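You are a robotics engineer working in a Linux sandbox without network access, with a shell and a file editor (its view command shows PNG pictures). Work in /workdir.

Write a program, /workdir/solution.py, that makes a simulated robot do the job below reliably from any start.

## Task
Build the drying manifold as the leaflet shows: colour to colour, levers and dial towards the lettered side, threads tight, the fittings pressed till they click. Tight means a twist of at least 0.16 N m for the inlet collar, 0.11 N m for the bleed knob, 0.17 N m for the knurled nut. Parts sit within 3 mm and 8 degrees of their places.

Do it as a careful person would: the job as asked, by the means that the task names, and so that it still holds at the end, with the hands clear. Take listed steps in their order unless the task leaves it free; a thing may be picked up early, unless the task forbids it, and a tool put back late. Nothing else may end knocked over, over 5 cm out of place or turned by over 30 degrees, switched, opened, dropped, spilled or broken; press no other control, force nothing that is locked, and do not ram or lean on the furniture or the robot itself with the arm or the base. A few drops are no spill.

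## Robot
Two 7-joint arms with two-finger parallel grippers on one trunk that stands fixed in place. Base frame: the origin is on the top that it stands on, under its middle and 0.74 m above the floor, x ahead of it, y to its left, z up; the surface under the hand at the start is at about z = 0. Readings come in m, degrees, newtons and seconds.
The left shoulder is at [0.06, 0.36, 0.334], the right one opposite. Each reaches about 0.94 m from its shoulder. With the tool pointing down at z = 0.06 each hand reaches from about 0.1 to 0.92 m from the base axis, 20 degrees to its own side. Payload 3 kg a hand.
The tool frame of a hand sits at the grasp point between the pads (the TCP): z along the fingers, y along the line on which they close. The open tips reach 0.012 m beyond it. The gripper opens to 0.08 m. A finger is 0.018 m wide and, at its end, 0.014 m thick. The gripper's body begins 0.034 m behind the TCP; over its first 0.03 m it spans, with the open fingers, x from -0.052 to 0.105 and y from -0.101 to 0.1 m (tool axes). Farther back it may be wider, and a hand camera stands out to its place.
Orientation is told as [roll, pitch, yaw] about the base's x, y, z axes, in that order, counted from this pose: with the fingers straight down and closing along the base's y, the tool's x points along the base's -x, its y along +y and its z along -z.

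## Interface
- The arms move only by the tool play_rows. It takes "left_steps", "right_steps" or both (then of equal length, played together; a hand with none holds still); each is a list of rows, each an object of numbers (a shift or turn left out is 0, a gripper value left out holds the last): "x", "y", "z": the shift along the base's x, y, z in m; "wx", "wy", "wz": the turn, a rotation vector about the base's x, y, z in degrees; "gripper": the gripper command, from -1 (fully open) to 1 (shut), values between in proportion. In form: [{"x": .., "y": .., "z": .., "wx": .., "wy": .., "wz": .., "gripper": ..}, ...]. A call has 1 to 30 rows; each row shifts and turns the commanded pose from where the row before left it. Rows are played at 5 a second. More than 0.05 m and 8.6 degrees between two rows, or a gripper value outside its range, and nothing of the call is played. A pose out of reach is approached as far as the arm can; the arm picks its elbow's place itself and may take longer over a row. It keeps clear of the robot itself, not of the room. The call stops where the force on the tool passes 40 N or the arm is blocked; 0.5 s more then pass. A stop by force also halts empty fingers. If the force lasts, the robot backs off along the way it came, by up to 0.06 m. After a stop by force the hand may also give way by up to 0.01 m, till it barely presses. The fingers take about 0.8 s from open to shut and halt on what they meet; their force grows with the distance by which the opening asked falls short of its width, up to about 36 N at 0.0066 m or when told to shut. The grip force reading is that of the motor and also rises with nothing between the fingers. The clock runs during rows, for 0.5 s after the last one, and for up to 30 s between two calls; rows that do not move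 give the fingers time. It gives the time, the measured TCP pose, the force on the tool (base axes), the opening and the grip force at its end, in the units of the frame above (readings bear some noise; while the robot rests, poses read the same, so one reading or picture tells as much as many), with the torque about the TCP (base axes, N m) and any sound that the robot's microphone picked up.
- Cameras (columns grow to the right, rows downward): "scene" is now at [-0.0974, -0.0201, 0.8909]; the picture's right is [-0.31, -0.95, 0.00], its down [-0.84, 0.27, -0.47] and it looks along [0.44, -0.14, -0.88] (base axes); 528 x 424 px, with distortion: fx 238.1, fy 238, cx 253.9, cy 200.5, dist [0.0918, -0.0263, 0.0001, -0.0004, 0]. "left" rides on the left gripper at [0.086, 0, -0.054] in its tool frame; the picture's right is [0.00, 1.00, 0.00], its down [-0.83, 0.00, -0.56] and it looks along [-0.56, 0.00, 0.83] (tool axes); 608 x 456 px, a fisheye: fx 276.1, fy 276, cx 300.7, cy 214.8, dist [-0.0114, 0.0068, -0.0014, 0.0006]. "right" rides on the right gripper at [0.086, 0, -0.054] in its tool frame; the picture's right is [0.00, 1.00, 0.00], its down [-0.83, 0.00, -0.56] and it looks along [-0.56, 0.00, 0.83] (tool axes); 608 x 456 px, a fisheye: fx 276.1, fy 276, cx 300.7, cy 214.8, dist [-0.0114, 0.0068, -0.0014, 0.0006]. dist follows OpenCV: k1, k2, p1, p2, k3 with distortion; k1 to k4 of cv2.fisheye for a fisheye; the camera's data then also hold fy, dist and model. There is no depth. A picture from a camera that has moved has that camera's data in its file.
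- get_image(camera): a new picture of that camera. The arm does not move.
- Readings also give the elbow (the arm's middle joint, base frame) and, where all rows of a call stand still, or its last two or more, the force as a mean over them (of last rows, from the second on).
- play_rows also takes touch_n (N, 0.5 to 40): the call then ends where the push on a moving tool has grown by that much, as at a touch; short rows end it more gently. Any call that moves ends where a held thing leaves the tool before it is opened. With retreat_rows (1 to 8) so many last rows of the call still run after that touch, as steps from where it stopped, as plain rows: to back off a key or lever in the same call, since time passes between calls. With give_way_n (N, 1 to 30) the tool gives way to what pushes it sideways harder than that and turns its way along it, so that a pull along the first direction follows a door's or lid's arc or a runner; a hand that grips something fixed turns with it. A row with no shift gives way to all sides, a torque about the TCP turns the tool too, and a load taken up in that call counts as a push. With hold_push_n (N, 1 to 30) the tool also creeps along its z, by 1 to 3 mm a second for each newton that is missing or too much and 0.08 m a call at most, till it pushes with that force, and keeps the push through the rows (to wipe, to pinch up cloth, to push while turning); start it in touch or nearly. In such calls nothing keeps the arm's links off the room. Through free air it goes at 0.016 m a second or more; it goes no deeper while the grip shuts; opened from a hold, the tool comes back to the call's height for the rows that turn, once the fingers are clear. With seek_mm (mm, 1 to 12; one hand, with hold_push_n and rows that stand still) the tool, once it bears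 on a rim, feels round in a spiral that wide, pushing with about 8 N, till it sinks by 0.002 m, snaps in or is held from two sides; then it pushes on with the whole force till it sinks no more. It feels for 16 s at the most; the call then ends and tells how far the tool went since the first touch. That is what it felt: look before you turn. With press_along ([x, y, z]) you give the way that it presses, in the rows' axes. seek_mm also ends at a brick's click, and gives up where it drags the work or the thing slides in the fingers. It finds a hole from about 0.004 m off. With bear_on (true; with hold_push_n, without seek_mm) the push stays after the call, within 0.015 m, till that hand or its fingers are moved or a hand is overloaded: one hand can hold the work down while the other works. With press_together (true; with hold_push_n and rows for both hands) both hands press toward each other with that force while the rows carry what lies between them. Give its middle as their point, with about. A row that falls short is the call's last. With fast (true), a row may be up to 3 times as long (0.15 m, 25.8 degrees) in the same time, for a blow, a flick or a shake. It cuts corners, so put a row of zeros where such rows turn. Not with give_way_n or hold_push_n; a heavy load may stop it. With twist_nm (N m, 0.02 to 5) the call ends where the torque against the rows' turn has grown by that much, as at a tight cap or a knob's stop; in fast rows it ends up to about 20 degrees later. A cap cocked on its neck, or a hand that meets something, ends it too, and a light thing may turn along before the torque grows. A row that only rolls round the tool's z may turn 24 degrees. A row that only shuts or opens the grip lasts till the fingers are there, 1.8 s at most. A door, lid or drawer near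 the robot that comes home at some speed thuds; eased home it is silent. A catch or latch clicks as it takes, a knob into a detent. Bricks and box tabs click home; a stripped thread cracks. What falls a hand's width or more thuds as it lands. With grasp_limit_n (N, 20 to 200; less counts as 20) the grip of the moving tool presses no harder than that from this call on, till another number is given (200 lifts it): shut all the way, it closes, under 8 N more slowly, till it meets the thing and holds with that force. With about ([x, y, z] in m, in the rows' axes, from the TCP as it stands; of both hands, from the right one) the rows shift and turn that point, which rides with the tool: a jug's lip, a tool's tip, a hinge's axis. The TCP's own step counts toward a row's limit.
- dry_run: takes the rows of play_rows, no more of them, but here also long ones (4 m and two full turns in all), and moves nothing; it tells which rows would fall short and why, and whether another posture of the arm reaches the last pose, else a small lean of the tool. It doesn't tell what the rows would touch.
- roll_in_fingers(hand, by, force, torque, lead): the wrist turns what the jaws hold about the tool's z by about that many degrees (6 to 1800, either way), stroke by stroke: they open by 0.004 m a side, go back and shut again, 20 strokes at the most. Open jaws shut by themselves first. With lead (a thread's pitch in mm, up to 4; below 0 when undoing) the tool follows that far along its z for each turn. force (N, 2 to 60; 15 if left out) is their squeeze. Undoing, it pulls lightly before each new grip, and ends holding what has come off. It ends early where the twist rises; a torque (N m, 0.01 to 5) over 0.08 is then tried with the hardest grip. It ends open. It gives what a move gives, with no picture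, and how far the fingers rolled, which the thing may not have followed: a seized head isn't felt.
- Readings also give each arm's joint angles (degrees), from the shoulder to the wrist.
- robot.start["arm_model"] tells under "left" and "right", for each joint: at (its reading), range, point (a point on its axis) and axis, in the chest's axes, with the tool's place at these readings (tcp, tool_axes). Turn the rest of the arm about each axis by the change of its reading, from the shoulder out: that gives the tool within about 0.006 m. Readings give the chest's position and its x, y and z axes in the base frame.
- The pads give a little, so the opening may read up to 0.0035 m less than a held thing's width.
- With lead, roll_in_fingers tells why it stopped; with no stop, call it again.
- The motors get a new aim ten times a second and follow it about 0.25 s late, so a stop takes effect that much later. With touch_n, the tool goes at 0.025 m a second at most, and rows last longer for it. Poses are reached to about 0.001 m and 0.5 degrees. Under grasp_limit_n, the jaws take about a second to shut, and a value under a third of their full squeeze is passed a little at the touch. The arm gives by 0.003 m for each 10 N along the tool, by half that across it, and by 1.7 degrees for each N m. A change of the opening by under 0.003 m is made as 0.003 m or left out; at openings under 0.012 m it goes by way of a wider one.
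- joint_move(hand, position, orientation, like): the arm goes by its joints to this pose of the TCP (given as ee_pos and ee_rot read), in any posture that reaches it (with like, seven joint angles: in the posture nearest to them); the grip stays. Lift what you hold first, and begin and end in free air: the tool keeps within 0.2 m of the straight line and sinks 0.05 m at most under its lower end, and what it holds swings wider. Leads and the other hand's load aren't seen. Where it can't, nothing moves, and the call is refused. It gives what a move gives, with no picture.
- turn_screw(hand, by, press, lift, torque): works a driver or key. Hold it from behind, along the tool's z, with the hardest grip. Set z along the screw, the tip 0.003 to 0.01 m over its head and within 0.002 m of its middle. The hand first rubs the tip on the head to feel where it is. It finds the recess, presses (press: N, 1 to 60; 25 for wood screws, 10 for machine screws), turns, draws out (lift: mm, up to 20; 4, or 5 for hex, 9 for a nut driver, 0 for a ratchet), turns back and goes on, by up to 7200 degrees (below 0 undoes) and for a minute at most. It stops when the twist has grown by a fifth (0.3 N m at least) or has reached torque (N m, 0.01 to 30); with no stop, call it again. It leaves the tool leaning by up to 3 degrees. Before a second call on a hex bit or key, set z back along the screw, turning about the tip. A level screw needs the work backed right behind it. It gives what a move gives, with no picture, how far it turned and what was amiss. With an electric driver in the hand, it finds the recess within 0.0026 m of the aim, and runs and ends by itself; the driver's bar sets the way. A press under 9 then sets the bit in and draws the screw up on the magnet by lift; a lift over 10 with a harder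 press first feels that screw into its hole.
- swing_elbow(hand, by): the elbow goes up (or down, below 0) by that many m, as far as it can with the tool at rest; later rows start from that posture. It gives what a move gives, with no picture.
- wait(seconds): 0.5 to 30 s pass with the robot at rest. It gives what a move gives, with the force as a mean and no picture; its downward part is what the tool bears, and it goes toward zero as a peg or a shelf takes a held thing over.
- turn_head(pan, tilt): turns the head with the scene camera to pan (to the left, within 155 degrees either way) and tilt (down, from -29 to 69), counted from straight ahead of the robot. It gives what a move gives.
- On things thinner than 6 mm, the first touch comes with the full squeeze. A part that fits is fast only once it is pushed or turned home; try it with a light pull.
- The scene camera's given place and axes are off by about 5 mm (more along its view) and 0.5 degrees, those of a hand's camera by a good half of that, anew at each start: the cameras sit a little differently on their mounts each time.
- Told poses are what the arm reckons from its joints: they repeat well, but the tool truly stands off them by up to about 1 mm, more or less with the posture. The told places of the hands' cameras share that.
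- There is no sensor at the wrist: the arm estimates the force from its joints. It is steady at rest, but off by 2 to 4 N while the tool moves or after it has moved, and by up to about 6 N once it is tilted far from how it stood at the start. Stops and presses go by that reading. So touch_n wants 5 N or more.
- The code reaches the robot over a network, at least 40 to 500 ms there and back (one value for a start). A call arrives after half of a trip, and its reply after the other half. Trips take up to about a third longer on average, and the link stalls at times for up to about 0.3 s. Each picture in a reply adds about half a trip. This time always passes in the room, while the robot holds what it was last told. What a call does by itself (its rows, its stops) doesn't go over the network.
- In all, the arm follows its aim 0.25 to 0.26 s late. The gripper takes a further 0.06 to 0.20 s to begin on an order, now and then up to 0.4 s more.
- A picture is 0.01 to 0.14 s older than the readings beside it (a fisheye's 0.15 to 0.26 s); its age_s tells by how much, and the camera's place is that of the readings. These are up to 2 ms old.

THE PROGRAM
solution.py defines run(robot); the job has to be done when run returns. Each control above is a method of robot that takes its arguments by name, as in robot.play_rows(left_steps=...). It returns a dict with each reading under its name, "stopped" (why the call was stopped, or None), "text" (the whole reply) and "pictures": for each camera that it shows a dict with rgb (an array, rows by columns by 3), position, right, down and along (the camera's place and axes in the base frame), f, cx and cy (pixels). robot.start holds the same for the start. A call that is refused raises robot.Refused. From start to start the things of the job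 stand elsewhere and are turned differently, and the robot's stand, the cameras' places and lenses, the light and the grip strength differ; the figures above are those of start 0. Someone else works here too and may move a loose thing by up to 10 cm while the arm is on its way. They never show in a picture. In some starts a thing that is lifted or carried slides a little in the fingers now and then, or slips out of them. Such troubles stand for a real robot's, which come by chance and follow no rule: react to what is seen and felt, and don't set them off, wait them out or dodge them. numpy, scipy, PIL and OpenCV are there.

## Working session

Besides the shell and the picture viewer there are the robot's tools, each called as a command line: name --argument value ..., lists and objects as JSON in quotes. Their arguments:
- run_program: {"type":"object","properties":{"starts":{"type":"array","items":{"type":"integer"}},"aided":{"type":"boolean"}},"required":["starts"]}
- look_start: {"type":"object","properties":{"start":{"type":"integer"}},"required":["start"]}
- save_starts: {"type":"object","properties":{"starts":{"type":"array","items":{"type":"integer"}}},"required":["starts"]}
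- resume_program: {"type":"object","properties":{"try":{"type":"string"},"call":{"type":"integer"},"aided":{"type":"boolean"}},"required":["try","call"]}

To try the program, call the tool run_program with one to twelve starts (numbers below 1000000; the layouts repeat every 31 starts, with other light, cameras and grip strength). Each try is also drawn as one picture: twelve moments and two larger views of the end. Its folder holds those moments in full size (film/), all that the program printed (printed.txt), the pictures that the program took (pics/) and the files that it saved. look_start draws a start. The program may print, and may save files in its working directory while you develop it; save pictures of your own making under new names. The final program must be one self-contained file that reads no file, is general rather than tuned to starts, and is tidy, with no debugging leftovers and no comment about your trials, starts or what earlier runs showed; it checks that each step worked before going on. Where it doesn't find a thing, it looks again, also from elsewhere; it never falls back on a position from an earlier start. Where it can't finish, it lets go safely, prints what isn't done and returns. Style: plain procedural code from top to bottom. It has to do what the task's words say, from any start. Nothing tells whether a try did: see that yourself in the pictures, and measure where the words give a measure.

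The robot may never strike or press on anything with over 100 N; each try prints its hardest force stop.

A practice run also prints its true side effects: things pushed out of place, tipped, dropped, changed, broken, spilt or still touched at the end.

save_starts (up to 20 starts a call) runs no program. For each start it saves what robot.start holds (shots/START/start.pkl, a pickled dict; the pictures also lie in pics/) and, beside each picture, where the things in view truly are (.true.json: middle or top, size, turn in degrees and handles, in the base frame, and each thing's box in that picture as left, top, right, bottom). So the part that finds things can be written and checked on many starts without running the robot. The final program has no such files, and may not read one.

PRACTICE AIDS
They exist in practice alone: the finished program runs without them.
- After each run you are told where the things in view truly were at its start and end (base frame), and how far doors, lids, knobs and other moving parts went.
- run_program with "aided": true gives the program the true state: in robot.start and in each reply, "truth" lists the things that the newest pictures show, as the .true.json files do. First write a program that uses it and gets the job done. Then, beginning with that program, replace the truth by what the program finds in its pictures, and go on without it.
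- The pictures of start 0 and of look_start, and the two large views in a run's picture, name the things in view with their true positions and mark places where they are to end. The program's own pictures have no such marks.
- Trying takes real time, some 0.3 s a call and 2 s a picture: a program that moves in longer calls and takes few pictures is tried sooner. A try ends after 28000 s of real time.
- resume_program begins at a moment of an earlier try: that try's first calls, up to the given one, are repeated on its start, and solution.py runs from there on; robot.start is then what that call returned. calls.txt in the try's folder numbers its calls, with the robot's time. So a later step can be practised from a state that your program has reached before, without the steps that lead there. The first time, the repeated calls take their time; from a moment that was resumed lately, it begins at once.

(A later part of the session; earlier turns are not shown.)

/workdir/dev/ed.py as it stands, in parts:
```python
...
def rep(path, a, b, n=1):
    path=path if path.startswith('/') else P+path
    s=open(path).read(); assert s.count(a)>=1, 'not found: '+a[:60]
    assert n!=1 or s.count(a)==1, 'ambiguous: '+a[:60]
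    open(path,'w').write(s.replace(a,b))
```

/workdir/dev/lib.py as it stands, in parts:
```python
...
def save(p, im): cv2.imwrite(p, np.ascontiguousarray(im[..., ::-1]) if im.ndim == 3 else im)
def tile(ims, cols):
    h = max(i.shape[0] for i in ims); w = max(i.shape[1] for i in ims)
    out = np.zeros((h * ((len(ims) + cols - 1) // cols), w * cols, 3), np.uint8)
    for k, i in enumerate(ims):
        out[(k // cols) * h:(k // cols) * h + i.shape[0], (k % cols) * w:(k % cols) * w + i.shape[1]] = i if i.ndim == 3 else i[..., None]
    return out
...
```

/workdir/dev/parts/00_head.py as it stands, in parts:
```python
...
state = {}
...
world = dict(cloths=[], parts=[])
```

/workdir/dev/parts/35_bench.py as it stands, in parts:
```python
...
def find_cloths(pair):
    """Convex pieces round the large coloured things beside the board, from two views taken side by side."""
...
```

```bash
cd /workdir; cat dev/parts/30_fit.py dev/parts/35_bench.py
```

```text
# ---------------------------------------------------------------- fitting shapes to pictures

def outline(shape, eye, spacing):
    """Points along the edges of a shape that show from eye, with their outward directions and their paints."""
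    facing = frame(eye, middle_of(shape) - eye, (0.31, 0.53, 0.79))[:3, :3]
    points, along, owners = [], [], []
    for index, each in enumerate(shape):
        corners = each['corners']
        seen = (corners - eye) @ facing
        flat = seen[:, :2] * (seen[0, 2] / seen[:, 2:])
        loop = cv2.convexHull(np.float32(flat / MM), returnPoints=False)[:, 0]
        onward = np.roll(loop, -1)
        sides = length(flat[onward] - flat[loop])
        run = np.cumsum(sides)
        count = max(12, int(run[-1] / spacing))
        at = (np.arange(count) + 0.5) * run[-1] / count
        side = np.searchsorted(run, at)
        along.append((corners[onward] - corners[loop])[side])
        points.append(corners[onward[side]] - along[-1] * ((run[side] - at) / sides[side])[:, None])
        owners += [index] * count
    points = np.vstack(points)
    outward = unit(cross(np.vstack(along), points - eye))
    both = np.vstack([points - 0.4 * MM * outward, points + 0.9 * MM * outward])
    inside, outside = cast(shape, eye, both - eye)[0].reshape(2, -1)
    paints = np.array([each['paint'] for each in shape] + [''])
    keep = (inside == owners) & (paints[inside] != paints[outside])
    return points[keep], outward[keep], paints[inside[keep]]


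def solve(residual, give, drift):
    """The step that makes residual small, with outliers set aside; give and drift hold it near its origin."""
    first = residual(np.zeros(len(give)))
    slopes = np.stack([(residual(step * 1e-3) - first) / 1e-3 for step in np.diag(give)], axis=1)
    step = np.zeros(len(give))
    for scale in (4, 2, 1, 0.7, 0.7, 0.7):
        weighted = slopes.T / (1 + ((first + slopes @ step) / scale) ** 2)
        step = -np.linalg.solve(weighted @ slopes + 4 * np.eye(len(give)), weighted @ first + 4 * drift / give)
    return step * give


def nudge(step):
    """The pose change for three shifts (m) and three turns (degrees)."""
    return shift(step[:3]) @ turn(step[3:6], length(step[3:6]))


def marks(shape, pose, view, screens, spacing):
    """A shape's edge points in a view: in its own frame, as pixels, their normals, their paints, and the share hidden."""
    points, outward, paints = outline(shape, apply(inverse(pose), view['pose'][:3, 3]), spacing)
    keep = in_sight(view, apply(pose, points + MM * outward), screens)
    pixels, beside = project(view, apply(pose, np.stack([points[keep], (points + 0.1 * MM * outward)[keep]])))
    return points[keep], pixels, unit(beside - pixels), paints[keep], (~keep).sum()


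def edge_strength(view, paint, pixels, normals, margin):
    """How much these pixels look like the border of something of this paint, from 0 up."""
    inner, outer = pixels - margin * normals, pixels + margin * normals
    step = sample(view['tones'], outer) - sample(view['tones'], inner)
    kind = PAINTS[paint][5]
    strength = np.maximum(step.sum(axis=-1) / 1.73, 0) if kind == 'darker' else length(step)
    strength = strength * sample(painted(view, paint), inner - normals) / 255
    if kind == 'colour':
        strength = strength * (1 - sample(painted(view, paint), outer + normals) / 300)
    return strength


def edges(shape, pose, view, screens, reach):
    """The shape's edge points with the pixels where the view shows them, their normals and their weights."""
    points, pixels, normals, paints, _ = marks(shape, pose, view, screens, size_of(shape) / 30)
    offsets = np.arange(-reach, reach + 0.1, 0.5)
    weights = np.zeros(len(points))
    for paint in set(paints):
        own = paints == paint
        across = normals[own][:, None]
        strength = edge_strength(view, paint, pixels[own][:, None] + offsets[:, None] * across, across, 1)
        best = (strength * (1 - 0.5 * (offsets / reach) ** 2)).argmax(axis=1)
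        near = strength * (abs(offsets - offsets[best][:, None]) < 1.6)
        peak = np.maximum(near - 0.6 * near.max(axis=1, keepdims=True), 0)
        pixels[own] += across[:, 0] * (peak @ offsets / (peak.sum(axis=1) + 1e-9))[:, None]
        weights[own] = np.clip(near.max(axis=1) / 0.25 - 0.15, 0, 1) * min(1, PAINTS[paint][4])
    return points, pixels, normals, weights


def misfit(view, pose, found):
    points, pixels, normals, weights = found
    return ((project(view, apply(pose, points)) - pixels) * normals).sum(axis=1) * weights


def refine(shape, pose, views, screens, give, reaches=(6, 4, 3, 2), axes=np.eye(4)):
    """The pose moved so that the shape's edges meet those in the views.

    give tells how far it may go along and round each of the axes, in m and degrees."""
    about = shift(apply(pose, middle_of(shape)) - axes[:3, 3]) @ axes
    moved, drift = lambda step: about @ nudge(step) @ inverse(about) @ pose, np.zeros(6)
    for reach in reaches:
        found = [edges(shape, moved(drift), view, screens, reach) for view in views]
        drift = drift + solve(lambda step: np.concatenate(
            [misfit(view, moved(drift + step), each) for view, each in zip(views, found)]), np.array(give), drift)
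    return moved(drift)


def likeness(shape, pose, views, screens, shifts=np.zeros((1, 3)), slack=0.0):
    """How well the views show the shape at this pose, from 0 to 1, for each of the shifts."""
    middle = apply(pose, middle_of(shape))
    agreed, asked = np.zeros(len(shifts)), 12.0
    for view in views:
        _, pixels, normals, paints, hidden = marks(shape, pose, view, screens, size_of(shape) / 14)
        agreed, asked = agreed + 0.15 * hidden, asked + 0.5 * hidden
        slide = project(view, middle + shifts) - project(view, middle)
        margin = 1.5 + slack * view['f'] / length(middle - view['pose'][:3, 3])
        for paint in set(paints):
            own = paints == paint
            spots = pixels[own] + slide[:, None]
            along = normals[own] @ [[0, 1], [-1, 0]] * margin
            clutter = length(sample(view['tones'], spots + along) - sample(view['tones'], spots - along))
            strength = edge_strength(view, paint, spots, normals[own], margin) - 0.6 * clutter
            agreed += PAINTS[paint][4] * np.clip(strength / 0.3, 0, 1).sum(axis=1)
            asked += PAINTS[paint][4] * own.sum()
    return agreed / asked


def search(shape, poses, views, screens, span, step):
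    """For each pose the best of its shifts on a level grid, with its likeness; the best first."""
    line = np.arange(-span, span + step / 2, step)
    shifts = np.array([(x, y, 0) for x in line for y in line])
    results = []
    for pose in poses:
        scores = likeness(shape, pose, views, screens, shifts, step / 2)
        results.append((scores.max(), shift(shifts[scores.argmax()]) @ pose))
    return sorted(results, key=lambda result: -result[0])


# ---------------------------------------------------------------- the block, the board and what stands round them

def level_grid(middle, half_x, half_y, cell):
    xs, ys = np.arange(-half_x, half_x, cell), np.arange(-half_y, half_y, cell)
    return middle + np.stack(np.broadcast_arrays(xs[:, None], ys[None], 0), axis=-1)


def sight_kit(view):
    """The rough poses of the block and the board in the head's picture, or None."""
    table = level_grid(np.array([0.42, 0, BLOCK_TOP]), 0.3, 0.65, 4 * MM)
    cameras['scene']['gains'] = balance([view], table[::5, ::5].reshape(-1, 3), np.array([135, 135, 128]))
    develop(view)
    orange = cv2.GaussianBlur(np.float32(sample(painted(view, 'orange'), project(view, table))), (0, 0), 14)
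    middle = table.reshape(-1, 3)[orange.argmax()]
    score, block = search(BLOCK_FACE, [shift(middle) @ turn(UP, yaw) for yaw in range(0, 360, 4)],
                          [view], [], 0.06, 5 * MM)[0]
    if score < 0.35:
        return None
    block = refine(BLOCK_FACE, block, [view], [], (0.01, 0.01, 1e-6, 1e-3, 1e-3, 4), (3, 2, 2))
    beneath = shift([block[0, 3], block[1, 3], BOARD_TOP])
    board = search(BOARD, [beneath @ turn(UP, yaw) for yaw in range(-40, 41, 2)], [view],
                   placed(BLOCK_BODY, block), 0.12, 5 * MM)[0][1]
    return block, refine(BOARD, board, [view], placed(BLOCK_BODY, block), (0.01, 0.01, 1e-6, 1e-3, 1e-3, 2), (3, 2, 2))


def calibrate(hand, views, block):
    """Finds the hand camera's colour cast and true mount from its views of the block; gives the block's pose."""
    lens = cameras[hand]
    wood = apply(block, [(x, y, BOARD_TOP - BLOCK_TOP) for x in (-0.11, -0.095, 0.095, 0.11)
                         for y in np.arange(-0.3, 0.3, 0.01)])
    lens['gains'] = balance(views, wood, np.array([170, 144, 104]))
    for view in views:
        develop(view)
    block = search(BLOCK_FACE, [block @ turn(UP, yaw) for yaw in (-3, -1.5, 0, 1.5, 3)], views, [], 0.024, 3 * MM)[0][1]
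    give, drift = np.array([5 * MM] * 3 + [0.6] * 3 + [0.01, 0.01, 0.7 * MM, 0.1, 0.1, 3, 1]), np.zeros(13)

    def mounted(unknowns):
        return [dict(view, pose=view['told'] @ nudge(unknowns)) for view in views]

    def residual(unknowns):
        return np.concatenate([misfit(view, block @ nudge(unknowns[6:]), each) + unknowns[12] * each[3]
                               for view, each in zip(mounted(unknowns), found)])

    for reach in (9, 7, 5, 3, 2.5, 2.5):
        found = [edges(BLOCK_FACE, block @ nudge(drift[6:]), view, [], reach) for view in mounted(drift)]
        drift = drift + solve(lambda step: residual(drift + step), give, drift)
    lens['mount'] = drift[:6]
    for view in views:
        develop(view)
    return block @ nudge(drift[6:])


def fixtures():
    """Everything that stands on the table, but for the parts."""
    return (placed(BOARD + LEAFLET, world['board']) + placed(BLOCK, world['block']) + world['cloths']
            + [each for hand in HANDS for each in placed(ARM_FOOT, shift(arms[hand]['points'][0] * (1, 1, 0)))])


def near(pieces, point, distance):
    return [each for each in pieces if (each['normals'] @ point + each['offsets']).max() < distance]


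def heights(pieces, points):
    """The height of the topmost piece over each point; 0 where there is only the table."""
    top = np.zeros(points.shape[:-1])
    for each in pieces:
        low, high = each['corners'].min(axis=0), each['corners'].max(axis=0)
        over = (points[..., 0] >= low[0]) & (points[..., 0] <= high[0]) & (points[..., 1] >= low[1]) & (points[..., 1] <= high[1])
        rise = each['normals'][:, 2:] + 1e-9
        level = -(each['normals'][:, :2] @ points[over][:, :2].T + each['offsets'][:, None]) / rise
        upper = np.where(rise > 0, level, 9).min(axis=0)
        top[over] = np.maximum(top[over], upper * (upper > np.where(rise < 0, level, -9).max(axis=0)))
    return top


def gathered(views, image_of, points, screens=()):
    """What each view shows at these points, NaN where it doesn't show them."""
    flat = points.reshape(-1, 3)
    layers = []
    for view in views:
        values = np.float32(sample(image_of(view), project(view, points)))
        values[~in_sight(view, flat, screens).reshape(points.shape[:-1])] = np.nan
        layers.append(values)
    return np.ma.masked_invalid(layers)


def find_cloths(pair):
    """Convex pieces round the large coloured things beside the board, from two views taken side by side."""
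    grid = level_grid(pair[0]['pose'][:3, 3] * (1, 1, 0), 0.26, 0.2, 4 * MM)
    levels, unlike = np.arange(0, 0.11, 3 * MM), []
    for level in levels:
        one, two = gathered(pair, lambda view: view['detail'], grid + UP * level).filled(0)
        alike, first, second = (cv2.GaussianBlur(product, (0, 0), 3) for product in (one * two, one * one, two * two))
        unlike.append(1 - alike / np.sqrt(first * second + 1e-10))
    grid[..., 2] = levels[cv2.medianBlur(np.uint8(np.argmin(unlike, axis=0)), 7)]
    rich = gathered(pair, lambda view: painted(view, 'coloured'), grid).filled(0).min(axis=0) > 128
    rich &= heights(fixtures(), grid) == 0
    count, labels = cv2.connectedComponents(cv2.morphologyEx(np.uint8(rich), cv2.MORPH_OPEN, np.ones((7, 7))))
    state.setdefault('dbg', []).append(grid[..., 2] * (labels > 0) + 0.005 * (labels > 0))
    tops = [grid[labels == label] + UP * 2 * MM for label in range(1, count)]
    return [piece(np.vstack([top, top * (1, 1, 0)]) / MM, None) for top in tops]
```

```bash
cd /workdir; cat dev/parts/40_parts.py dev/parts/50_motion.py dev/collect.py
```

```text
# ---------------------------------------------------------------- finding the parts

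def family(kind):
    return kind.split()[-1]


def postures(kind):
    """The ways in which a part can rest on a level surface, as rotations."""
    standing = {'valve': range(0, 360, 45), 'gauge': range(0, 180, 15), 'eye': range(0, 180, 10)}.get(family(kind), [0])
    ways = [turn(UP, yaw) for yaw in standing]
    if kind not in ('eye', 'gauge', 'filter'):
        ways += [turn(UP, yaw) @ turn(AHEAD, 180) for yaw in standing]
    rolls = (68, -68) if family(kind) == 'valve' else (0,)
    return ways + [turn(UP, yaw) @ turn(SIDEWAYS, 90) @ turn(UP, roll) for yaw in range(0, 360, 15) for roll in rolls]


def resting(shape, rotation, point):
    """The pose of a shape that is turned like this and rests on a level surface at point."""
    middle = apply(rotation, middle_of(shape))
    return shift(point - np.r_[middle[:2], apply(rotation, corners_of(shape))[:, 2].min()]) @ rotation


def body(part):
    return placed(SHAPES[part['kind']], part['pose'])


def centre(part):
    return apply(part['pose'], middle_of(SHAPES[part['kind']]))


def surroundings(but=None):
    return fixtures() + [each for part in world['parts'] if part is not but and part['pose'] is not None
                         for each in body(part)]


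def views_of(point, views, screens, count):
    """The nearest views that show the space round a point."""
    ring = point + np.array([(0, 0, 0), (0.012, 0, 0), (-0.012, 0, 0), (0, 0.012, 0), (0, -0.012, 0)])
    showing = [view for view in views if in_sight(view, ring, screens).sum() >= 3]
    return sorted(showing, key=lambda view: length(view['pose'][:3, 3] - point))[:count]


def salience(view, paint):
    """A map of where a part of this paint may be; bare metal shows as edges of several directions close together."""
    if paint != 'steel':
        return painted(view, paint) / np.float32(255)
    dx, dy = (cv2.Sobel(view['tones'], cv2.CV_32F, *order) / 8 for order in ((1, 0), (0, 1)))
    damping = ((dx * dx + dy * dy).sum(axis=2) + 0.05 ** 2) * 255 / (cv2.dilate(painted(view, paint), np.ones((3, 3))) + 1.0)
    xx, xy, yy = (cv2.GaussianBlur((a * b).sum(axis=2) / damping, (0, 0), 7) for a, b in ((dx, dx), (dx, dy), (dy, dy)))
    return 2 * (xx + yy - np.hypot(xx - yy, 2 * xy))


def supports():
    return placed(BOARD, world['board']) + placed(BLOCK_BODY, world['block'])


def find_spots(views, paints, middle, half_x, half_y):
    """For each paint the points, a little above the surface, where a part of it may be."""
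    grid = level_grid(middle, half_x, half_y, 3 * MM)
    solid = surroundings()
    ground = heights(solid, grid)
    grid[..., 2] = ground + 0.008
    free = ground <= heights(supports(), grid) + MM
    weights = [in_sight(view, grid.reshape(-1, 3), solid).reshape(free.shape) / length(grid - view['pose'][:3, 3]) ** 5
               for view in views]
    spots = {}
    for paint in paints:
        fused = sum(weight * sample(salience(view, paint), project(view, grid)) for view, weight in zip(views, weights))
        fused = cv2.GaussianBlur(np.float32(free * fused / (sum(weights) + 10)), (0, 0), 2.2)
        spots[paint] = grid[(fused >= cv2.dilate(fused, np.ones((11, 11)))) & (fused > 0.28)]
    return spots


def ground_under(shape, pose):
    """The lowest level of the surface close under a shape's middle."""
    return heights(supports(), level_grid(apply(pose, shape[0]['corners'].mean(axis=0)), 2 * MM, 2 * MM, 3.9 * MM)).min()


def on_rack(level):
    return BOARD_TOP + MM < level < BLOCK_TOP - 0.01


def grounded(shape, pose):
    """The pose raised or lowered till the shape rests on what is under its middle; a stem may stand in a rack."""
    ground = ground_under(shape, pose)
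    if on_rack(ground) and pose[2, 2] > 0.9 and pose[2, 3] < ground - 4 * MM:
        ground = RACK_FLOOR
    return raised(pose, ground - apply(pose, corners_of(shape))[:, 2].min())


def settle(kind, pose, views, screens):
    """Refines a resting part's pose; it may lean only where it lies over a step."""
    shape = SHAPES[kind]
    pose = refine(shape, pose, views, screens, (5 * MM, 5 * MM, 1e-6, 1e-3, 1e-3, 10), (6, 4))
    inner = apply(pose, 0.9 * corners_of(shape) + 0.1 * middle_of(shape))
    if len(views) > 1 and heights(placed(BOARD, world['board']), inner).max() > ground_under(shape, pose) + MM:
        for _ in range(2):
            pose = grounded(shape, refine(shape, pose, views, screens, (5 * MM, 5 * MM, MM, 8, 8, 10), (5, 3)))
    return refine(shape, pose, views, screens, (5 * MM, 5 * MM, 1e-6, 1e-3, 1e-3, 10), (3, 2))


def best_at(kind, spot, views, screens):
    """The likeliest pose of a part of this kind near a spot, with its likeness."""
    shape = SHAPES[kind]
    ground = heights(supports(), spot[None])[0]
    poses = [resting(shape, way, np.r_[spot[:2], ground]) for way in postures(kind)]
    if on_rack(ground):
        poses += [resting(shape, way, np.r_[spot[:2], RACK_FLOOR]) for way in postures(kind) if way[2, 2] > 0.9]
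    found = search(shape, poses, views[:1], screens, 3 * MM * (4 + int(size_of(shape) / 0.014)), 3 * MM)
    chosen = [pose for _, pose in found[:5]] + [pose for _, pose in found[5:] if abs(pose[2, 2]) > 0.9][:3]
    found = search(shape, [grounded(shape, pose) for pose in chosen], views[:3], screens, 9 * MM, 3 * MM)
    poses = [settle(kind, grounded(shape, pose), views, screens) for score, pose in found[:3]
             if score > max(0.3, 0.8 * found[0][0])]
    return max([(likeness(shape, pose, views, screens)[0], pose) for pose in poses],
               key=lambda result: result[0], default=(0, None))


def paint_of(kind):
    return {'filter': 'black', 'eye': 'black', 'nut': 'steel', 'knob': 'steel', 'gauge': 'steel'}.get(kind, SHAPES[kind][0]['paint'])


def overlaps(kind, pose):
    """Whether a part at this pose would lie inside something else than the board."""
    solid = surroundings()[len(BOARD):]
    return any(near(solid, each['corners'].mean(axis=0), -MM) for each in placed(SHAPES[kind], pose))


def find_parts(views, middle, half_x, half_y):
    """Gives a pose to each part without one that the views show in this area."""
    for metal in (False, True):
        kinds = sorted({part['kind'] for part in world['parts'] if part['pose'] is None
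                        and (paint_of(part['kind']) == 'steel') == metal})
        finds = []
        for paint, spots in find_spots(views, set(map(paint_of, kinds)), middle, half_x, half_y).items():
            for spot in spots:
                screens = near(surroundings(), spot, 0.07)
                showing = views_of(spot + UP * 0.01, views, screens, 4)
                finds += [(*best_at(kind, spot, showing, screens), kind) for kind in kinds
                          if showing and paint_of(kind) == paint]
                state['n'] = state.get('n', '') + paint[:3]
        for score, pose, kind in sorted(finds, key=lambda find: -find[0]):
            if score > 0.1: state.setdefault('finds', []).append((score, pose, kind))
            part = next((part for part in world['parts'] if part['kind'] == kind and part['pose'] is None), None)
            if part and score > LIKE_ENOUGH and not overlaps(kind, pose):
                part.update(pose=pose, score=score)


# ---------------------------------------------------------------- moving

def command(name, **arguments):
    state['reading'] = getattr(state['robot'], name)(**arguments)
    return state['reading']


def width(hand):
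    return state['reading'][hand + '_width']


def row_of(step, twist):
    return {key: float(value) for key, value in zip(('x', 'y', 'z', 'wx', 'wy', 'wz'), np.r_[step, twist])}


def rows_along(start, path, stride=0.048):
    rows = []
    for pose in path:
        step, twist = gap(start, pose)
        count = int(max(length(step) / stride, length(twist) / 8.4)) + 1
        rows += [row_of(step / count, twist / count) for _ in range(count)]
        start = pose
    return rows


def still(count):
    return [{'x': 0.0} for _ in range(count)]


def play(hand, rows, **options):
    for first in range(0, len(rows), 30):
        reply = command('play_rows', **{hand + '_steps': rows[first:first + 30]}, **options)
        if reply['stopped']:
            break
    return reply


def move(hand, path, opening=None, stride=0.048, **options):
    """Goes through the poses of path and tells whether the tool arrived."""
    rows = rows_along(tool(hand), path, stride) + still(1)
    if opening is not None:
        rows[0]['gripper'] = 1 - opening / 0.04
    play(hand, rows, **options)
    distance, angle = apart(tool(hand), path[-1])
    return distance < 4 * MM and angle < 3


def crossing(hand, start, goal, long_way):
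    """Poses that lead from start to goal round the arm's own foot, rolling the short or the long way."""
    swing = angle_between(start[:3, 2], goal[:3, 2])
    axis = cross(start[:3, 2], goal[:3, 2]) + 1e-9 * AHEAD
    rest = inverse(turn(axis, swing) @ start) @ goal
    roll = heading(rest[:3, 0])
    roll -= 360 * np.sign(roll) * long_way
    foot = arms[hand]['points'][0][:2]
    nearest = min(0.33, length(start[:2, 3] - foot), length(goal[:2, 3] - foot))
    count = int(max(apart(start, goal)[0] / 0.095, np.hypot(swing, roll) / 24.5)) + 1
    path = []
    for part in np.linspace(0, 1, count + 1):
        pose = turn(axis, swing * part) @ start @ turn(UP, roll * part)
        pose[:3, 3] = start[:3, 3] + part * (goal[:3, 3] - start[:3, 3])
        pose[:2, 3] = foot + unit(pose[:2, 3] - foot) * max(nearest, length(pose[:2, 3] - foot))
        path.append(pose)
    return path


def route(hand, start, angles, goal):
    """A path up, over everything and down to goal, with the joint angles at its end; or None."""
    for long_way in (False, True):
        path = [raised(pose, lift_needed(pose)) for pose in crossing(hand, start, goal, long_way)]
        levels = np.array([pose[2, 3] for pose in path])
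        levels = np.minimum(np.maximum.accumulate(levels), np.maximum.accumulate(levels[::-1])[::-1])
        path = [raised(pose, level - pose[2, 3]) for pose, level in zip(path, levels)] + [goal]
        postures = follow(hand, path, angles)
        if postures:
            return path, postures[-1]
    return None


def travel(hand, goal, opening=None):
    way = route(hand, tool(hand), joints(hand), goal)
    return way is not None and move(hand, way[0], opening)


def parking(hand):
    side = 1 if hand == 'left' else -1
    return tool_down([0.33, 0.68 * side, 0.3], 30 * side)
import pickle
def lift_needed(pose):
    return max(0, (0.33 if pose[0, 3] > 0.53 else 0.16) - pose[2, 3])
def view_pose(cam, yaw, pitch):
    T = tool_down([0, 0, 0], yaw, pitch)
    return shift(np.array(cam) - apply(T, [0.086, 0, -0.054])) @ T
def run(robot):
    state.update(robot=robot, reading=robot.start); read_arms(robot.start)
    views = []
    for h in HANDS:
        move(h, [raised(tool(h), max(0, 0.33 - tool(h)[2, 3]))])
        if not travel(h, parking(h)): print('no park', h)
    views.append(photograph('scene'))
    block, board = sight_kit(views[0]); c = board[:3, 3]
    for h, s in (('left', 1), ('right', -1)):
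        for dx, dy, z, yaw, pitch in ((0.14, 0.37, 0.28, 90, 25), (0.08, 0.37, 0.28, 90, 25), (0.07, 0.27, 0.24, 0, 20), (-0.08, 0.27, 0.24, 0, 34), (-0.085, 0.08, 0.24, 0, 34), (0.085, 0.08, 0.24, 0, 15),
                                      (0.05, 0.06, 0.21, 80, 15), (0.05, 0.13, 0.21, -90, 5)):
            T = view_pose([c[0] + dx, c[1] + s * dy, z], s * yaw, pitch)
            home = np.r_[0.42, s * 0.25, T[2, 3]]
            for k in range(8):
                goal = shift(unit(home - T[:3, 3]) * 0.02 * k) @ T
                way = route(h, tool(h), joints(h), goal)
                if way: break
            else:
                print('no view', h, dx, dy); continue
            ok = move(h, way[0]); play(h, still(1))
            e = apart(tool(h), goal)
            if k or not ok: print(h, dx, dy, 'k', k, ok, np.round(e, 4), np.round(way[1]), joints(h))
            views.append(photograph(h))
        if not travel(h, parking(h)): print('no park', h)
    keep = lambda v: {k: x for k, x in v.items() if k not in ('tones', 'colours', 'paints', 'detail')}
    pickle.dump(dict(views=[keep(v) for v in views], truth=robot.start['truth'], start={k: v for k, v in robot.start.items() if k != 'pictures'}), open('survey.pkl', 'wb'))
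```

```bash
cd /workdir; cat dev/lib.py dev/t_cache.py dev/t_find.py dev/build.sh dev/ed.py tab.py
```

```text
import glob, pickle, sys, os, re, time
for _f in sorted(glob.glob('/workdir/dev/parts/*.py')):
    exec(compile(open(_f).read(), _f, 'exec'))
def surveys():
    out = {}
    for f in sorted(glob.glob('/workdir/runs/*/survey.pkl')):
        if '/010_' in f: continue
        out[int(re.search(r'start(\d+)', f).group(1))] = f
    return dict(sorted(out.items()))
def load(p): return pickle.load(open(p, 'rb'))
def save(p, im): cv2.imwrite(p, np.ascontiguousarray(im[..., ::-1]) if im.ndim == 3 else im)
def tile(ims, cols):
    h = max(i.shape[0] for i in ims); w = max(i.shape[1] for i in ims)
    out = np.zeros((h * ((len(ims) + cols - 1) // cols), w * cols, 3), np.uint8)
    for k, i in enumerate(ims):
        out[(k // cols) * h:(k // cols) * h + i.shape[0], (k % cols) * w:(k % cols) * w + i.shape[1]] = i if i.ndim == 3 else i[..., None]
    return out
def crop(view, centre, half, zoom, image=None):
    c = project(view, np.array(centre, float))
    M = np.array([[zoom, 0, (half - c[0]) * zoom], [0, zoom, (half - c[1]) * zoom]])
    return cv2.warpAffine(view['rgb'] if image is None else image, M, (int(2 * half * zoom),) * 2, flags=cv2.INTER_CUBIC), M
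def label(im, text):
    cv2.putText(im, text, (2, 11), 0, 0.4, (0, 0, 0), 3); cv2.putText(im, text, (2, 11), 0, 0.4, (255, 255, 0), 1); return im
def draw(im, M, view, shape, pose, colour=(0, 255, 0), screens=()):
    _, px, n, p, _ = marks(shape, pose, view, screens, size_of(shape) / 25)
    for q in px @ M[:, :2].T + M[:, 2]: cv2.circle(im, tuple(np.int32(q * 16)), 10, colour, -1, cv2.LINE_AA, 4)
    return im
def fresh(d):
    for c in cameras.values(): c['mount'] = np.zeros(6); c['gains'] = np.ones(3, np.float32)
    world.update(cloths=[], parts=[])
    for v in d['views']:
        if 'hand' not in v: v['hand'] = placed(hand_shape(v['opening'])[:3], v['tool']) if v['camera'] in HANDS else []
        develop(v)
    state['reading'] = d['start']; read_arms(d['start'])
np.set_printoptions(suppress=True, linewidth=200, precision=2)
def cached(k):
    d = load(surveys()[k]); fresh(d); c = load(f'/workdir/dev/cache/{k}.pkl')
    cameras.update(c['cameras']); world.update(block=c['block'], board=c['board'])
    for v in d['views']: develop(v)
    return d
KINDS = ['filter', 'collar', 'eye', 'nut', 'nut', 'knob', 'gauge', 'stopper', 'stopper'] + [c + ' valve' for c in COLOURS] + [c + ' tail' for c in COLOURS]
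NAMES = {'filter': 'pleated filter', 'collar': 'inlet collar', 'eye': 'hanging eye', 'nut': 'knurled nut', 'knob': 'bleed knob', 'gauge': 'pressure gauge', 'stopper': 'blanking stopper'}
def true_of(part, truth):
    n = NAMES.get(part['kind'], part['kind'].replace('tail', 'hose tail'))
    ts = [t for t in truth if t['name'] == n]
    if not ts: return None
    return ts[0] if part['pose'] is None else min(ts, key=lambda t: np.linalg.norm(centre(part) - t['centre']))
exec(open('/workdir/dev/lib.py').read())
from multiprocessing import Pool
def one(kf):
    k,f=kf
    d=load(f); fresh(d)
    t=[t for t in d['truth'] if t['name']=='manifold block'][0]; c=np.array(t['centre'])
    r=sight_kit(d['views'][0]); out=[k]
    for h in HANDS:
        V=[v for v in d['views'] if v['camera']==h]
        B=calibrate(h,V,r[0]); out+=[h,cameras[h]['mount'][:3]*1000,(B[:2,3]-c[:2])*1000,round(likeness(BLOCK_FACE,B,V,[])[0],2)]
    b=refine(BOARD,r[1],d['views'][1:],placed(BLOCK_BODY,B),(0.01,0.01,1e-6,1e-3,1e-3,2),(16,10,6,3))
    pickle.dump(dict(cameras=cameras,block=B,board=b),open(f'/workdir/dev/cache/{k}.pkl','wb'))
    print(*out,flush=True)
if __name__=='__main__':
    os.makedirs('/workdir/dev/cache',exist_ok=True)
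    Pool(2).map(one,[(k,f) for k,f in surveys().items() if len(sys.argv)<2 or str(k) in sys.argv[1:]],1)
exec(open('/workdir/dev/lib.py').read())
from multiprocessing import Pool
def one(k):
    d=cached(k); V=d['views'][1:]; t0=time.time(); state['finds']=[]
    world['cloths']=find_cloths(V); world['parts']=[dict(kind=x,pose=None) for x in KINDS]
    state['n']=''
    find_parts(V,world['board'][:3,3]+[0.02,0,0],0.3,0.4)
    out=f'{k}: spots {len(state["n"])//3}/{state["n"].count("bla")}/{state["n"].count("ste")} {time.time()-t0:.0f}s '; ims=[]
    for p in world['parts']:
        t=true_of(p,d['truth']); nm=''.join(w[:3] for w in p['kind'].split())
        if p['pose'] is None: out+=f'**{nm} MISSING** '; c=np.array(t['centre']) if t else None
        else:
            c=centre(p); tilt=angle_between(p['pose'][:3,2],UP)
            e=np.linalg.norm(c-t['centre'])*1000 if t else 0
            bad=t and (e>2.5 or abs(tilt-t['tilt'])>6)
            rival=max([s for s,P,kk in state['finds'] if kk==p['kind'] and not overlaps(kk,P)],default=0)
            out+=f"{nm} {p['score']*100:.0f}/{rival*100:.0f}"+(f'**({e:.1f},{tilt:.0f}v{t["tilt"]})**' if bad else '')+' '
        if c is not None:
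            sc=near(surroundings(p),c,.07); vs=views_of(c+UP*.01,V,sc,1)
            if vs:
                im,M=crop(vs[0],c,45,1.2)
                if p['pose'] is not None: draw(im,M,vs[0],SHAPES[p['kind']],p['pose'],screens=sc)
                ims.append(label(im,f'{k} {nm}')); continue
        ims.append(np.zeros((108,108,3),np.uint8))
    print(out,flush=True)
    pickle.dump(world,open(f'/workdir/dev/cache/w{k}.pkl','wb'))
    return ims
if __name__=='__main__':
    ks=[int(a) for a in sys.argv[1:]] or list(surveys())
    R=Pool(2).map(one,ks,1)
    save('/tmp/a.png',tile(sum(R[:9],[]),17))
    if len(R)>9: save('/tmp/b.png',tile(sum(R[9:18],[]),17))
#!/bin/bash
# usage: build.sh [dev main]   (no argument: the final program)
cd /workdir
if [ -z "$1" ]; then cat dev/parts/*.py > solution.py; else cat dev/parts/*.py dev/$1 > solution.py; fi
python -c "import ast;ast.parse(open('/workdir/solution.py').read())" && wc -l solution.py
P='/workdir/dev/parts/'
def sub(path, a, b, new):
    path=path if path.startswith('/') else P+path
    s=open(path).read(); i=s.index(a); j=s.index(b,i+1) if b else len(s)
    open(path,'w').write(s[:i]+new+s[j:])
def rep(path, a, b, n=1):
    path=path if path.startswith('/') else P+path
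    s=open(path).read(); assert s.count(a)>=1, 'not found: '+a[:60]
    assert n!=1 or s.count(a)==1, 'ambiguous: '+a[:60]
    open(path,'w').write(s.replace(a,b))
import json,sys,glob
for s in sys.argv[1:]:
    seen={}
    for c in ['scene','left','right']:
        d=json.load(open(f'shots/{s}/pics/000_{c}.true.json'))
        for t in d['things']:
            seen[(t['name'],tuple(t['centre']))]=t
    print('--- start',s,len(seen))
    for k,t in seen.items():
        ex={a:b for a,b in t.items() if a not in('name','centre','size','yaw','tilt','foot_top_z','box')}
        print(f"{t['name']:18s}{t['centre']} size {t['size']} yaw {t['yaw']} tilt {t['tilt']} z {t['foot_top_z']} {ex or ''}")
```

View /workdir/start0/pics/000_scene.png

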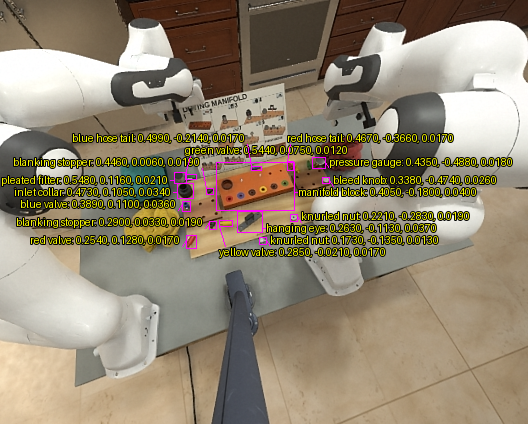

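```bash
cd /workdir; export OMP_NUM_THREADS=1 OPENBLAS_NUM_THREADS=1; python tab.py 0; cat runs/007_start1/solution.py | tail -80; (python dev/t_cache.py 17 19 20 22 25 27 28 29)
```

```text
--- start 0 16
manifold block    [0.405, -0.18, 0.04] size [0.3, 0.128, 0.061] yaw -90.0 tilt 0 z [0.009, 0.07] 
pleated filter    [0.548, 0.116, 0.021] size [0.036, 0.036, 0.042] yaw -157.0 tilt 0 z [0.0, 0.042] 
hanging eye       [0.263, -0.113, 0.037] size [0.112, 0.026, 0.056] yaw -69.0 tilt 0 z [0.009, 0.065] 
inlet collar      [0.473, 0.105, 0.034] size [0.056, 0.056, 0.05] yaw -90.0 tilt 0 z [0.009, 0.059] 
knurled nut       [0.173, -0.135, 0.013] size [0.025, 0.025, 0.019] yaw -90.0 tilt 90 z [-0.001, 0.026] 
knurled nut       [0.221, -0.283, 0.019] size [0.025, 0.025, 0.019] yaw 31.0 tilt 0 z [0.009, 0.028] 
bleed knob        [0.338, -0.474, 0.026] size [0.026, 0.026, 0.026] yaw -90.0 tilt 0 z [0.013, 0.039] 
pressure gauge    [0.435, -0.488, 0.018] size [0.04, 0.018, 0.065] yaw 25.0 tilt 90 z [0.009, 0.027] 
blanking stopper  [0.29, 0.033, 0.019] size [0.02, 0.02, 0.028] yaw -121.0 tilt 90 z [0.007, 0.031] 
blanking stopper  [0.446, 0.006, 0.019] size [0.02, 0.02, 0.028] yaw 9.0 tilt 90 z [0.005, 0.033] 
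red valve         [0.254, 0.128, 0.017] size [0.02, 0.028, 0.048] yaw 49.0 tilt 90 z [0.003, 0.032] 
blue valve        [0.389, 0.11, 0.036] size [0.02, 0.028, 0.048] yaw -90.0 tilt 0 z [0.012, 0.06] 
yellow valve      [0.285, -0.021, 0.017] size [0.02, 0.028, 0.048] yaw -15.0 tilt 90 z [0.003, 0.032] 
green valve       [0.544, 0.075, 0.012] size [0.02, 0.028, 0.048] yaw 155.0 tilt 90 z [-0.003, 0.027] 
red hose tail     [0.467, -0.366, 0.017] size [0.017, 0.017, 0.046] yaw 93.0 tilt 90 z [0.007, 0.027] 
blue hose tail    [0.499, -0.214, 0.017] size [0.017, 0.017, 0.046] yaw 173.0 tilt 90 z [0.007, 0.027] 
import sys
sys.path.insert(0, '/workdir/dev')
from base import *
def run(robot):
    t0 = time.time()
    note(robot.start)
    go(robot, 'left', [0.35, 0.2, 0.3], rpy2R([0,0,0]))
    go(robot, 'right', [0.35, -0.3, 0.3], rpy2R([0,0,0]))
    a = np.array([np.cos(np.radians(19)), np.sin(np.radians(19)), 0])
    tip = np.array([0.2692, 0.1166, 0.019]) - 0.024 * a
    R = frame([0,0,-1], -a); p = tip + 0.003 * a; p[2] = 0.0225
    go(robot, 'left', p + [0,0,0.06], R, grip=opening(0.03))
    go(robot, 'left', p, R); say('down', 'left')
    hold(robot, 'left', 1, grip=1); say('shut', 'left')
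    go(robot, 'left', p + [0,0,0.15], R); hold(robot, 'left'); say('up', 'left'); snap(robot, 'left', 'a0'); truth('yellow valve')
    H = np.array([0.3, 0.0, 0.22])
    a = unit([0,-1,1]); RA = frame([0,-1,-1], -a)
    go(robot, 'left', H, RA); say('present', 'left')
    tip = H - 0.003 * a + 0.0035 * RA[:, 2]
    RB = frame(-a, [-1,0,0])
    go(robot, 'right', tip + 0.10 * a, RB, grip=opening(0.034)); hold(robot, 'right'); say('near', 'right')
    snap(robot, 'right', 'b0'); snap(robot, 'left', 'a1'); truth('yellow valve')
    p0, _ = pose('right'); d = tip + 0.02 * a - p0
    print(robot.dry_run(right_steps=[dict(x=d[0], y=d[1], z=d[2])])['text'])
    go(robot, 'right', tip + 0.042 * a, RB); hold(robot, 'right'); say('at', 'right'); print(tip + 0.042 * a)
    snap(robot, 'right', 'b1'); snap(robot, 'left', 'a2'); snap(robot, 'scene', 's0')
    hold(robot, 'right', 1, grip=1); say('shut', 'right'); say('shut', 'left')
    hold(robot, 'left', 1, grip=opening(0.03)); say('open', 'left'); truth('yellow valve')
    go(robot, 'left', H - 0.06 * RA[:, 2] - 0.02 * a); snap(robot, 'left', 'a3')
    go(robot, 'left', [0.35, 0.35, 0.3], rpy2R([0,0,0]))
    port = np.array([0.367, -0.004, 0.049])
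    R = rpy2R([0,0,0])
    go(robot, 'right', port + [0,0,0.12], R)
    go(robot, 'right', port + [0,0,0.05], R); hold(robot, 'right'); say('hover', 'right'); snap(robot, 'right', 'b2'); truth('yellow valve')
    go(robot, 'right', port + [0.0015,0,0.043], R)
    hold(robot, 'right', 10, hold_push_n=12, seek_mm=5); say('seek', 'right'); print(S['r']['text']); truth('yellow valve')
    snap(robot, 'right', 'b3')
    hold(robot, 'right', 10, hold_push_n=28); say('push', 'right'); truth('yellow valve')
    hold(robot, 'right', 1, grip=opening(0.034))
    go(robot, 'right', port + [0,0,0.1], R); hold(robot, 'right'); snap(robot, 'right', 'b4'); truth('yellow valve')
    print(time.time() - t0)
19 left [ 1.12 -1.75 -4.21] [0.2  0.58] 0.73 right [ 3.18 -1.17  4.14] [-0.56 -0.53] 0.72
17 left [ 2.14  0.36 -8.3 ] [-0.09  0.57] 0.71 right [ 1.3   2.84 -7.13] [-0.61 -0.31] 0.68
20 left [-0.39  2.1   2.12] [ 0.09 -0.  ] 0.71 right [-0.04  1.06 -1.64] [-0.55  0.56] 0.72
22 left [  0.19   2.95 -12.56] [0.5  0.15] 0.67 right [-0.68  0.8   5.42] [-0.52 -1.01] 0.7
25 left [-0.27 -0.06  1.65] [-0.56  0.55] 0.66 right [ 2.84  1.71 -4.3 ] [0.4  0.26] 0.7
27 left [ 0.31 -0.42 -4.63] [0.8  0.55] 0.71 right [-2.6  -3.66 -0.97] [-1.06  0.01] 0.72
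28 left [-2.06  2.13  3.8 ] [ 0.   -0.17] 0.7 right [ 1.01 -1.24 -3.47] [-0.55  0.9 ] 0.71
29 left [-3.05 -3.04  3.19] [-0.44  0.42] 0.71 right [ 2.16 -0.12  2.3 ] [-0.4  -1.65] 0.67
```

```bash
cd /workdir; export OMP_NUM_THREADS=1 OPENBLAS_NUM_THREADS=1; python - <<'E'
exec(open('dev/ed.py').read())
rep('/workdir/dev/t_find.py',"world['cloths']=find_cloths(V);","""state['dbg']=[]
    if len(V)==16:
        world['cloths']=find_cloths(V[0:2]); world['cloths']=world['cloths']+find_cloths(V[8:10])
        save(f'/tmp/c{k}.png',tile([cv2.resize(V[0]['rgb'],(400,300)),cv2.resize(V[8]['rgb'],(400,300))]+[cv2.resize(cv2.applyColorMap(np.uint8(np.clip(x*2300,0,255)),cv2.COLORMAP_JET)[::-1,::-1,::-1],(230,300),interpolation=0) for x in state['dbg']],4))
        print(k,[np.r_[c['corners'].min(0),c['corners'].max(0)].round(3).tolist() for c in world['cloths']])
   """)
E
sed -n 1,14p dev/t_find.py; time python dev/t_find.py 17 19 20 22 25 27 28 29
```

```text
exec(open('/workdir/dev/lib.py').read())
from multiprocessing import Pool
def one(k):
    d=cached(k); V=d['views'][1:]; t0=time.time(); state['finds']=[]
    state['dbg']=[]
    if len(V)==16:
        world['cloths']=find_cloths(V[0:2]); world['cloths']=world['cloths']+find_cloths(V[8:10])
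        save(f'/tmp/c{k}.png',tile([cv2.resize(V[0]['rgb'],(400,300)),cv2.resize(V[8]['rgb'],(400,300))]+[cv2.resize(cv2.applyColorMap(np.uint8(np.clip(x*2300,0,255)),cv2.COLORMAP_JET)[::-1,::-1,::-1],(230,300),interpolation=0) for x in state['dbg']],4))
        print(k,[np.r_[c['corners'].min(0),c['corners'].max(0)].round(3).tolist() for c in world['cloths']])
    world['parts']=[dict(kind=x,pose=None) for x in KINDS]
    state['n']=''
    find_parts(V,world['board'][:3,3]+[0.02,0,0],0.3,0.4)
    out=f'{k}: spots {len(state["n"])//3}/{state["n"].count("bla")}/{state["n"].count("ste")} {time.time()-t0:.0f}s '; ims=[]
    for p in world['parts']:
19 [[0.303, 0.348, 0.0, 0.451, 0.5, 0.08], [0.475, 0.368, 0.0, 0.687, 0.544, 0.044], [0.37, -0.478, 0.0, 0.534, -0.318, 0.089]]
19: spots 63/27/17 74s fil 67/28 col 85/28 eye 83/34 nut 87/48 nut 81/48 **kno MISSING** gau 73/37 sto 88/37 sto 79/37 redval 74/0 bluval 83/19 yelval 81/36 greval 70/20 redtai 74/21 blutai 54/20 yeltai 86/29 gretai 65/20 
17 [[0.304, 0.147, 0.0, 0.452, 0.295, 0.08], [0.476, 0.167, 0.0, 0.688, 0.343, 0.062], [0.372, -0.681, 0.0, 0.536, -0.517, 0.089]]
17: spots 61/26/18 74s fil 74/33 col 78/26 eye 76/33 nut 90/39 nut 84/39 kno 26/0**(447.5,90v0)** gau 76/36 sto 91/44 sto 84/44 redval 69/0 bluval 79/0 yelval 82/35 greval 50/0 redtai 69/22 blutai 79/18 yeltai 77/29 gretai 63/24 
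22 [[0.305, 0.147, 0.0, 0.453, 0.299, 0.08], [0.477, 0.167, 0.0, 0.689, 0.363, 0.071], [0.373, -0.677, 0.0, 0.533, -0.517, 0.086]]
22: spots 53/15/24 55s fil 60/31 col 66/26 eye 68/27 nut 85/45 nut 80/45**(2.6,0v7)** kno 85/28 gau 41/38**(214.1,4v0)** sto 91/25 sto 84/25 redval 78/0 bluval 59/0 yelval 82/34 greval 47/0 redtai 71/0 blutai 87/0 yeltai 87/26 gretai 63/0 
20 [[0.303, 0.139, 0.0, 0.451, 0.299, 0.08], [0.475, 0.167, 0.0, 0.691, 0.343, 0.062], [0.37, -0.676, 0.0, 0.534, -0.516, 0.086]]
20: spots 64/35/13 59s fil 60/36 col 86/0 eye 75/38 nut 81/22 nut 78/22 kno 77/0 gau 74/32 sto 90/34 sto 83/34 redval 83/15 bluval 85/0 yelval 83/34 greval 50/0 redtai 74/20 blutai 80/0 yeltai 84/28 gretai 69/0 
27 [[0.307, 0.139, 0.0, 0.451, 0.299, 0.083], [0.475, 0.167, 0.0, 0.687, 0.347, 0.056], [0.371, -0.676, 0.0, 0.535, -0.516, 0.089]]
27: spots 55/27/11 48s fil 61/43 col 70/0 eye 81/41 nut 84/57 nut 73/57 kno 53/0 gau 80/35 sto 76/42 sto 69/42 redval 77/15 bluval 59/22 yelval 82/35 greval 74/17 redtai 71/20 blutai 47/0 yeltai 70/30 gretai 54/21 
25 [[0.306, 0.147, 0.0, 0.45, 0.299, 0.08], [0.474, 0.167, 0.0, 0.69, 0.347, 0.065], [0.37, -0.678, 0.0, 0.538, -0.518, 0.086]]
25: spots 54/14/24 61s fil 63/29 col 85/28 eye 76/32 nut 88/33 nut 72/33 kno 82/35 gau 35/33**(180.5,11v0)** sto 78/25 sto 76/25 redval 77/0 bluval 87/0 yelval 79/34 greval 73/0 redtai 54/0 blutai 60/0 yeltai 76/29 gretai 55/0 
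28 [[0.302, 0.045, 0.0, 0.45, 0.197, 0.08], [0.39, 0.205, 0.0, 0.414, 0.229, 0.029], [0.474, 0.065, 0.0, 0.69, 0.245, 0.062], [0.37, -0.778, 0.0, 0.534, -0.614, 0.092]]
28: spots 61/26/20 57s fil 78/37 col 70/0 eye 76/40 nut 80/42 nut 45/42**(157.4,90v0)** kno 87/62 gau 75/30 sto 82/32 sto 75/32 redval 69/16**(7.0,93v90)** bluval 60/21 yelval 81/32 greval 72/17 redtai 77/17 blutai 47/0 yeltai 61/27 gretai 75/21 
29 [[0.303, 0.148, 0.0, 0.451, 0.336, 0.08], [0.475, 0.168, 0.0, 0.691, 0.348, 0.044], [0.37, -0.679, 0.0, 0.534, -0.519, 0.089]]
29: spots 62/27/18 61s fil 56/32 col 73/25 eye 75/37 nut 86/27 nut 68/27**(2.3,7v0)** kno 87/0 gau 79/33 sto 87/35 sto 82/35 redval 80/0 bluval 84/0 yelval 84/34 greval 50/0 redtai 65/0 blutai 72/0 yeltai 72/31 gretai 58/0 
real	4m16.404s
user	7m52.186s
sys	0m12.784s
```

```bash
cd /workdir; python - <<'E'
import cv2,numpy as np
ims=[cv2.imread(f'/tmp/c{k}.png') for k in (17,28,29)]
cv2.imwrite('/tmp/c.png',np.vstack(ims))
E
python tab.py 17 19 28 22 25 | grep -E "start|knob|gauge|nut|red valve|block"
```

```text
--- start 17 16
manifold block    [0.373, -0.173, 0.04] size [0.3, 0.128, 0.061] yaw 92.0 tilt 0 z [0.009, 0.07] 
knurled nut       [0.246, -0.13, 0.019] size [0.025, 0.025, 0.019] yaw -104.0 tilt 0 z [0.009, 0.028] 
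knurled nut       [0.136, -0.118, 0.01] size [0.025, 0.025, 0.019] yaw -126.0 tilt 0 z [0.0, 0.019] 
bleed knob        [0.467, -0.373, 0.022] size [0.026, 0.026, 0.026] yaw -36.0 tilt 0 z [0.009, 0.035] 
pressure gauge    [0.481, -0.468, 0.018] size [0.04, 0.018, 0.065] yaw 142.0 tilt 90 z [0.009, 0.027] 
red valve         [0.256, -0.229, 0.017] size [0.02, 0.028, 0.048] yaw -169.0 tilt 90 z [0.003, 0.032] 
--- start 19 16
manifold block    [0.405, 0.02, 0.04] size [0.3, 0.128, 0.061] yaw -90.0 tilt 0 z [0.009, 0.07] 
knurled nut       [0.122, -0.074, 0.01] size [0.025, 0.025, 0.019] yaw 91.0 tilt 0 z [0.0, 0.019] 
knurled nut       [0.255, 0.041, 0.019] size [0.025, 0.025, 0.019] yaw 29.0 tilt 0 z [0.009, 0.028] 
bleed knob        [0.489, -0.251, 0.022] size [0.026, 0.026, 0.026] yaw -177.0 tilt 0 z [0.009, 0.035] 
pressure gauge    [0.474, -0.18, 0.018] size [0.04, 0.018, 0.065] yaw 127.0 tilt 90 z [0.009, 0.027] 
red valve         [0.295, 0.099, 0.017] size [0.02, 0.028, 0.048] yaw 86.0 tilt 90 z [0.003, 0.032] 
--- start 28 16
manifold block    [0.405, -0.28, 0.04] size [0.3, 0.128, 0.061] yaw -90.0 tilt 0 z [0.009, 0.07] 
knurled nut       [0.216, -0.49, 0.019] size [0.025, 0.025, 0.019] yaw -122.0 tilt 0 z [0.009, 0.028] 
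knurled nut       [0.19, -0.359, 0.019] size [0.025, 0.025, 0.019] yaw 57.0 tilt 0 z [0.009, 0.028] 
bleed knob        [0.338, -0.574, 0.026] size [0.026, 0.026, 0.026] yaw -90.0 tilt 0 z [0.013, 0.039] 
pressure gauge    [0.487, -0.479, 0.018] size [0.04, 0.018, 0.065] yaw -33.0 tilt 90 z [0.009, 0.027] 
red valve         [0.273, 0.029, 0.017] size [0.02, 0.028, 0.048] yaw 173.0 tilt 90 z [0.003, 0.032] 
--- start 22 16
manifold block    [0.405, -0.18, 0.04] size [0.3, 0.128, 0.061] yaw -90.0 tilt 0 z [0.009, 0.07] 
knurled nut       [0.179, -0.261, 0.01] size [0.025, 0.025, 0.019] yaw -15.0 tilt 7 z [-0.001, 0.022] 
knurled nut       [0.218, -0.332, 0.019] size [0.025, 0.025, 0.019] yaw -92.0 tilt 0 z [0.009, 0.028] 
bleed knob        [0.502, -0.33, 0.022] size [0.026, 0.026, 0.026] yaw -15.0 tilt 0 z [0.009, 0.035] 
pressure gauge    [0.393, -0.422, 0.045] size [0.04, 0.018, 0.065] yaw -90.0 tilt 0 z [0.012, 0.077] 
red valve         [0.291, 0.038, 0.017] size [0.02, 0.028, 0.048] yaw -170.0 tilt 90 z [0.003, 0.032] 
--- start 25 16
manifold block    [0.405, -0.18, 0.04] size [0.3, 0.128, 0.061] yaw -90.0 tilt 0 z [0.009, 0.07] 
knurled nut       [0.141, -0.063, 0.01] size [0.025, 0.025, 0.019] yaw 172.0 tilt 180 z [0.0, 0.019] 
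knurled nut       [0.117, -0.175, 0.01] size [0.025, 0.025, 0.019] yaw -126.0 tilt 0 z [0.0, 0.019] 
bleed knob        [0.435, -0.476, 0.022] size [0.026, 0.026, 0.026] yaw 62.0 tilt 0 z [0.009, 0.035] 
pressure gauge    [0.393, -0.422, 0.045] size [0.04, 0.018, 0.065] yaw -90.0 tilt 0 z [0.012, 0.077] 
red valve         [0.284, -0.007, 0.017] size [0.02, 0.028, 0.048] yaw 167.0 tilt 90 z [0.003, 0.032] 
```

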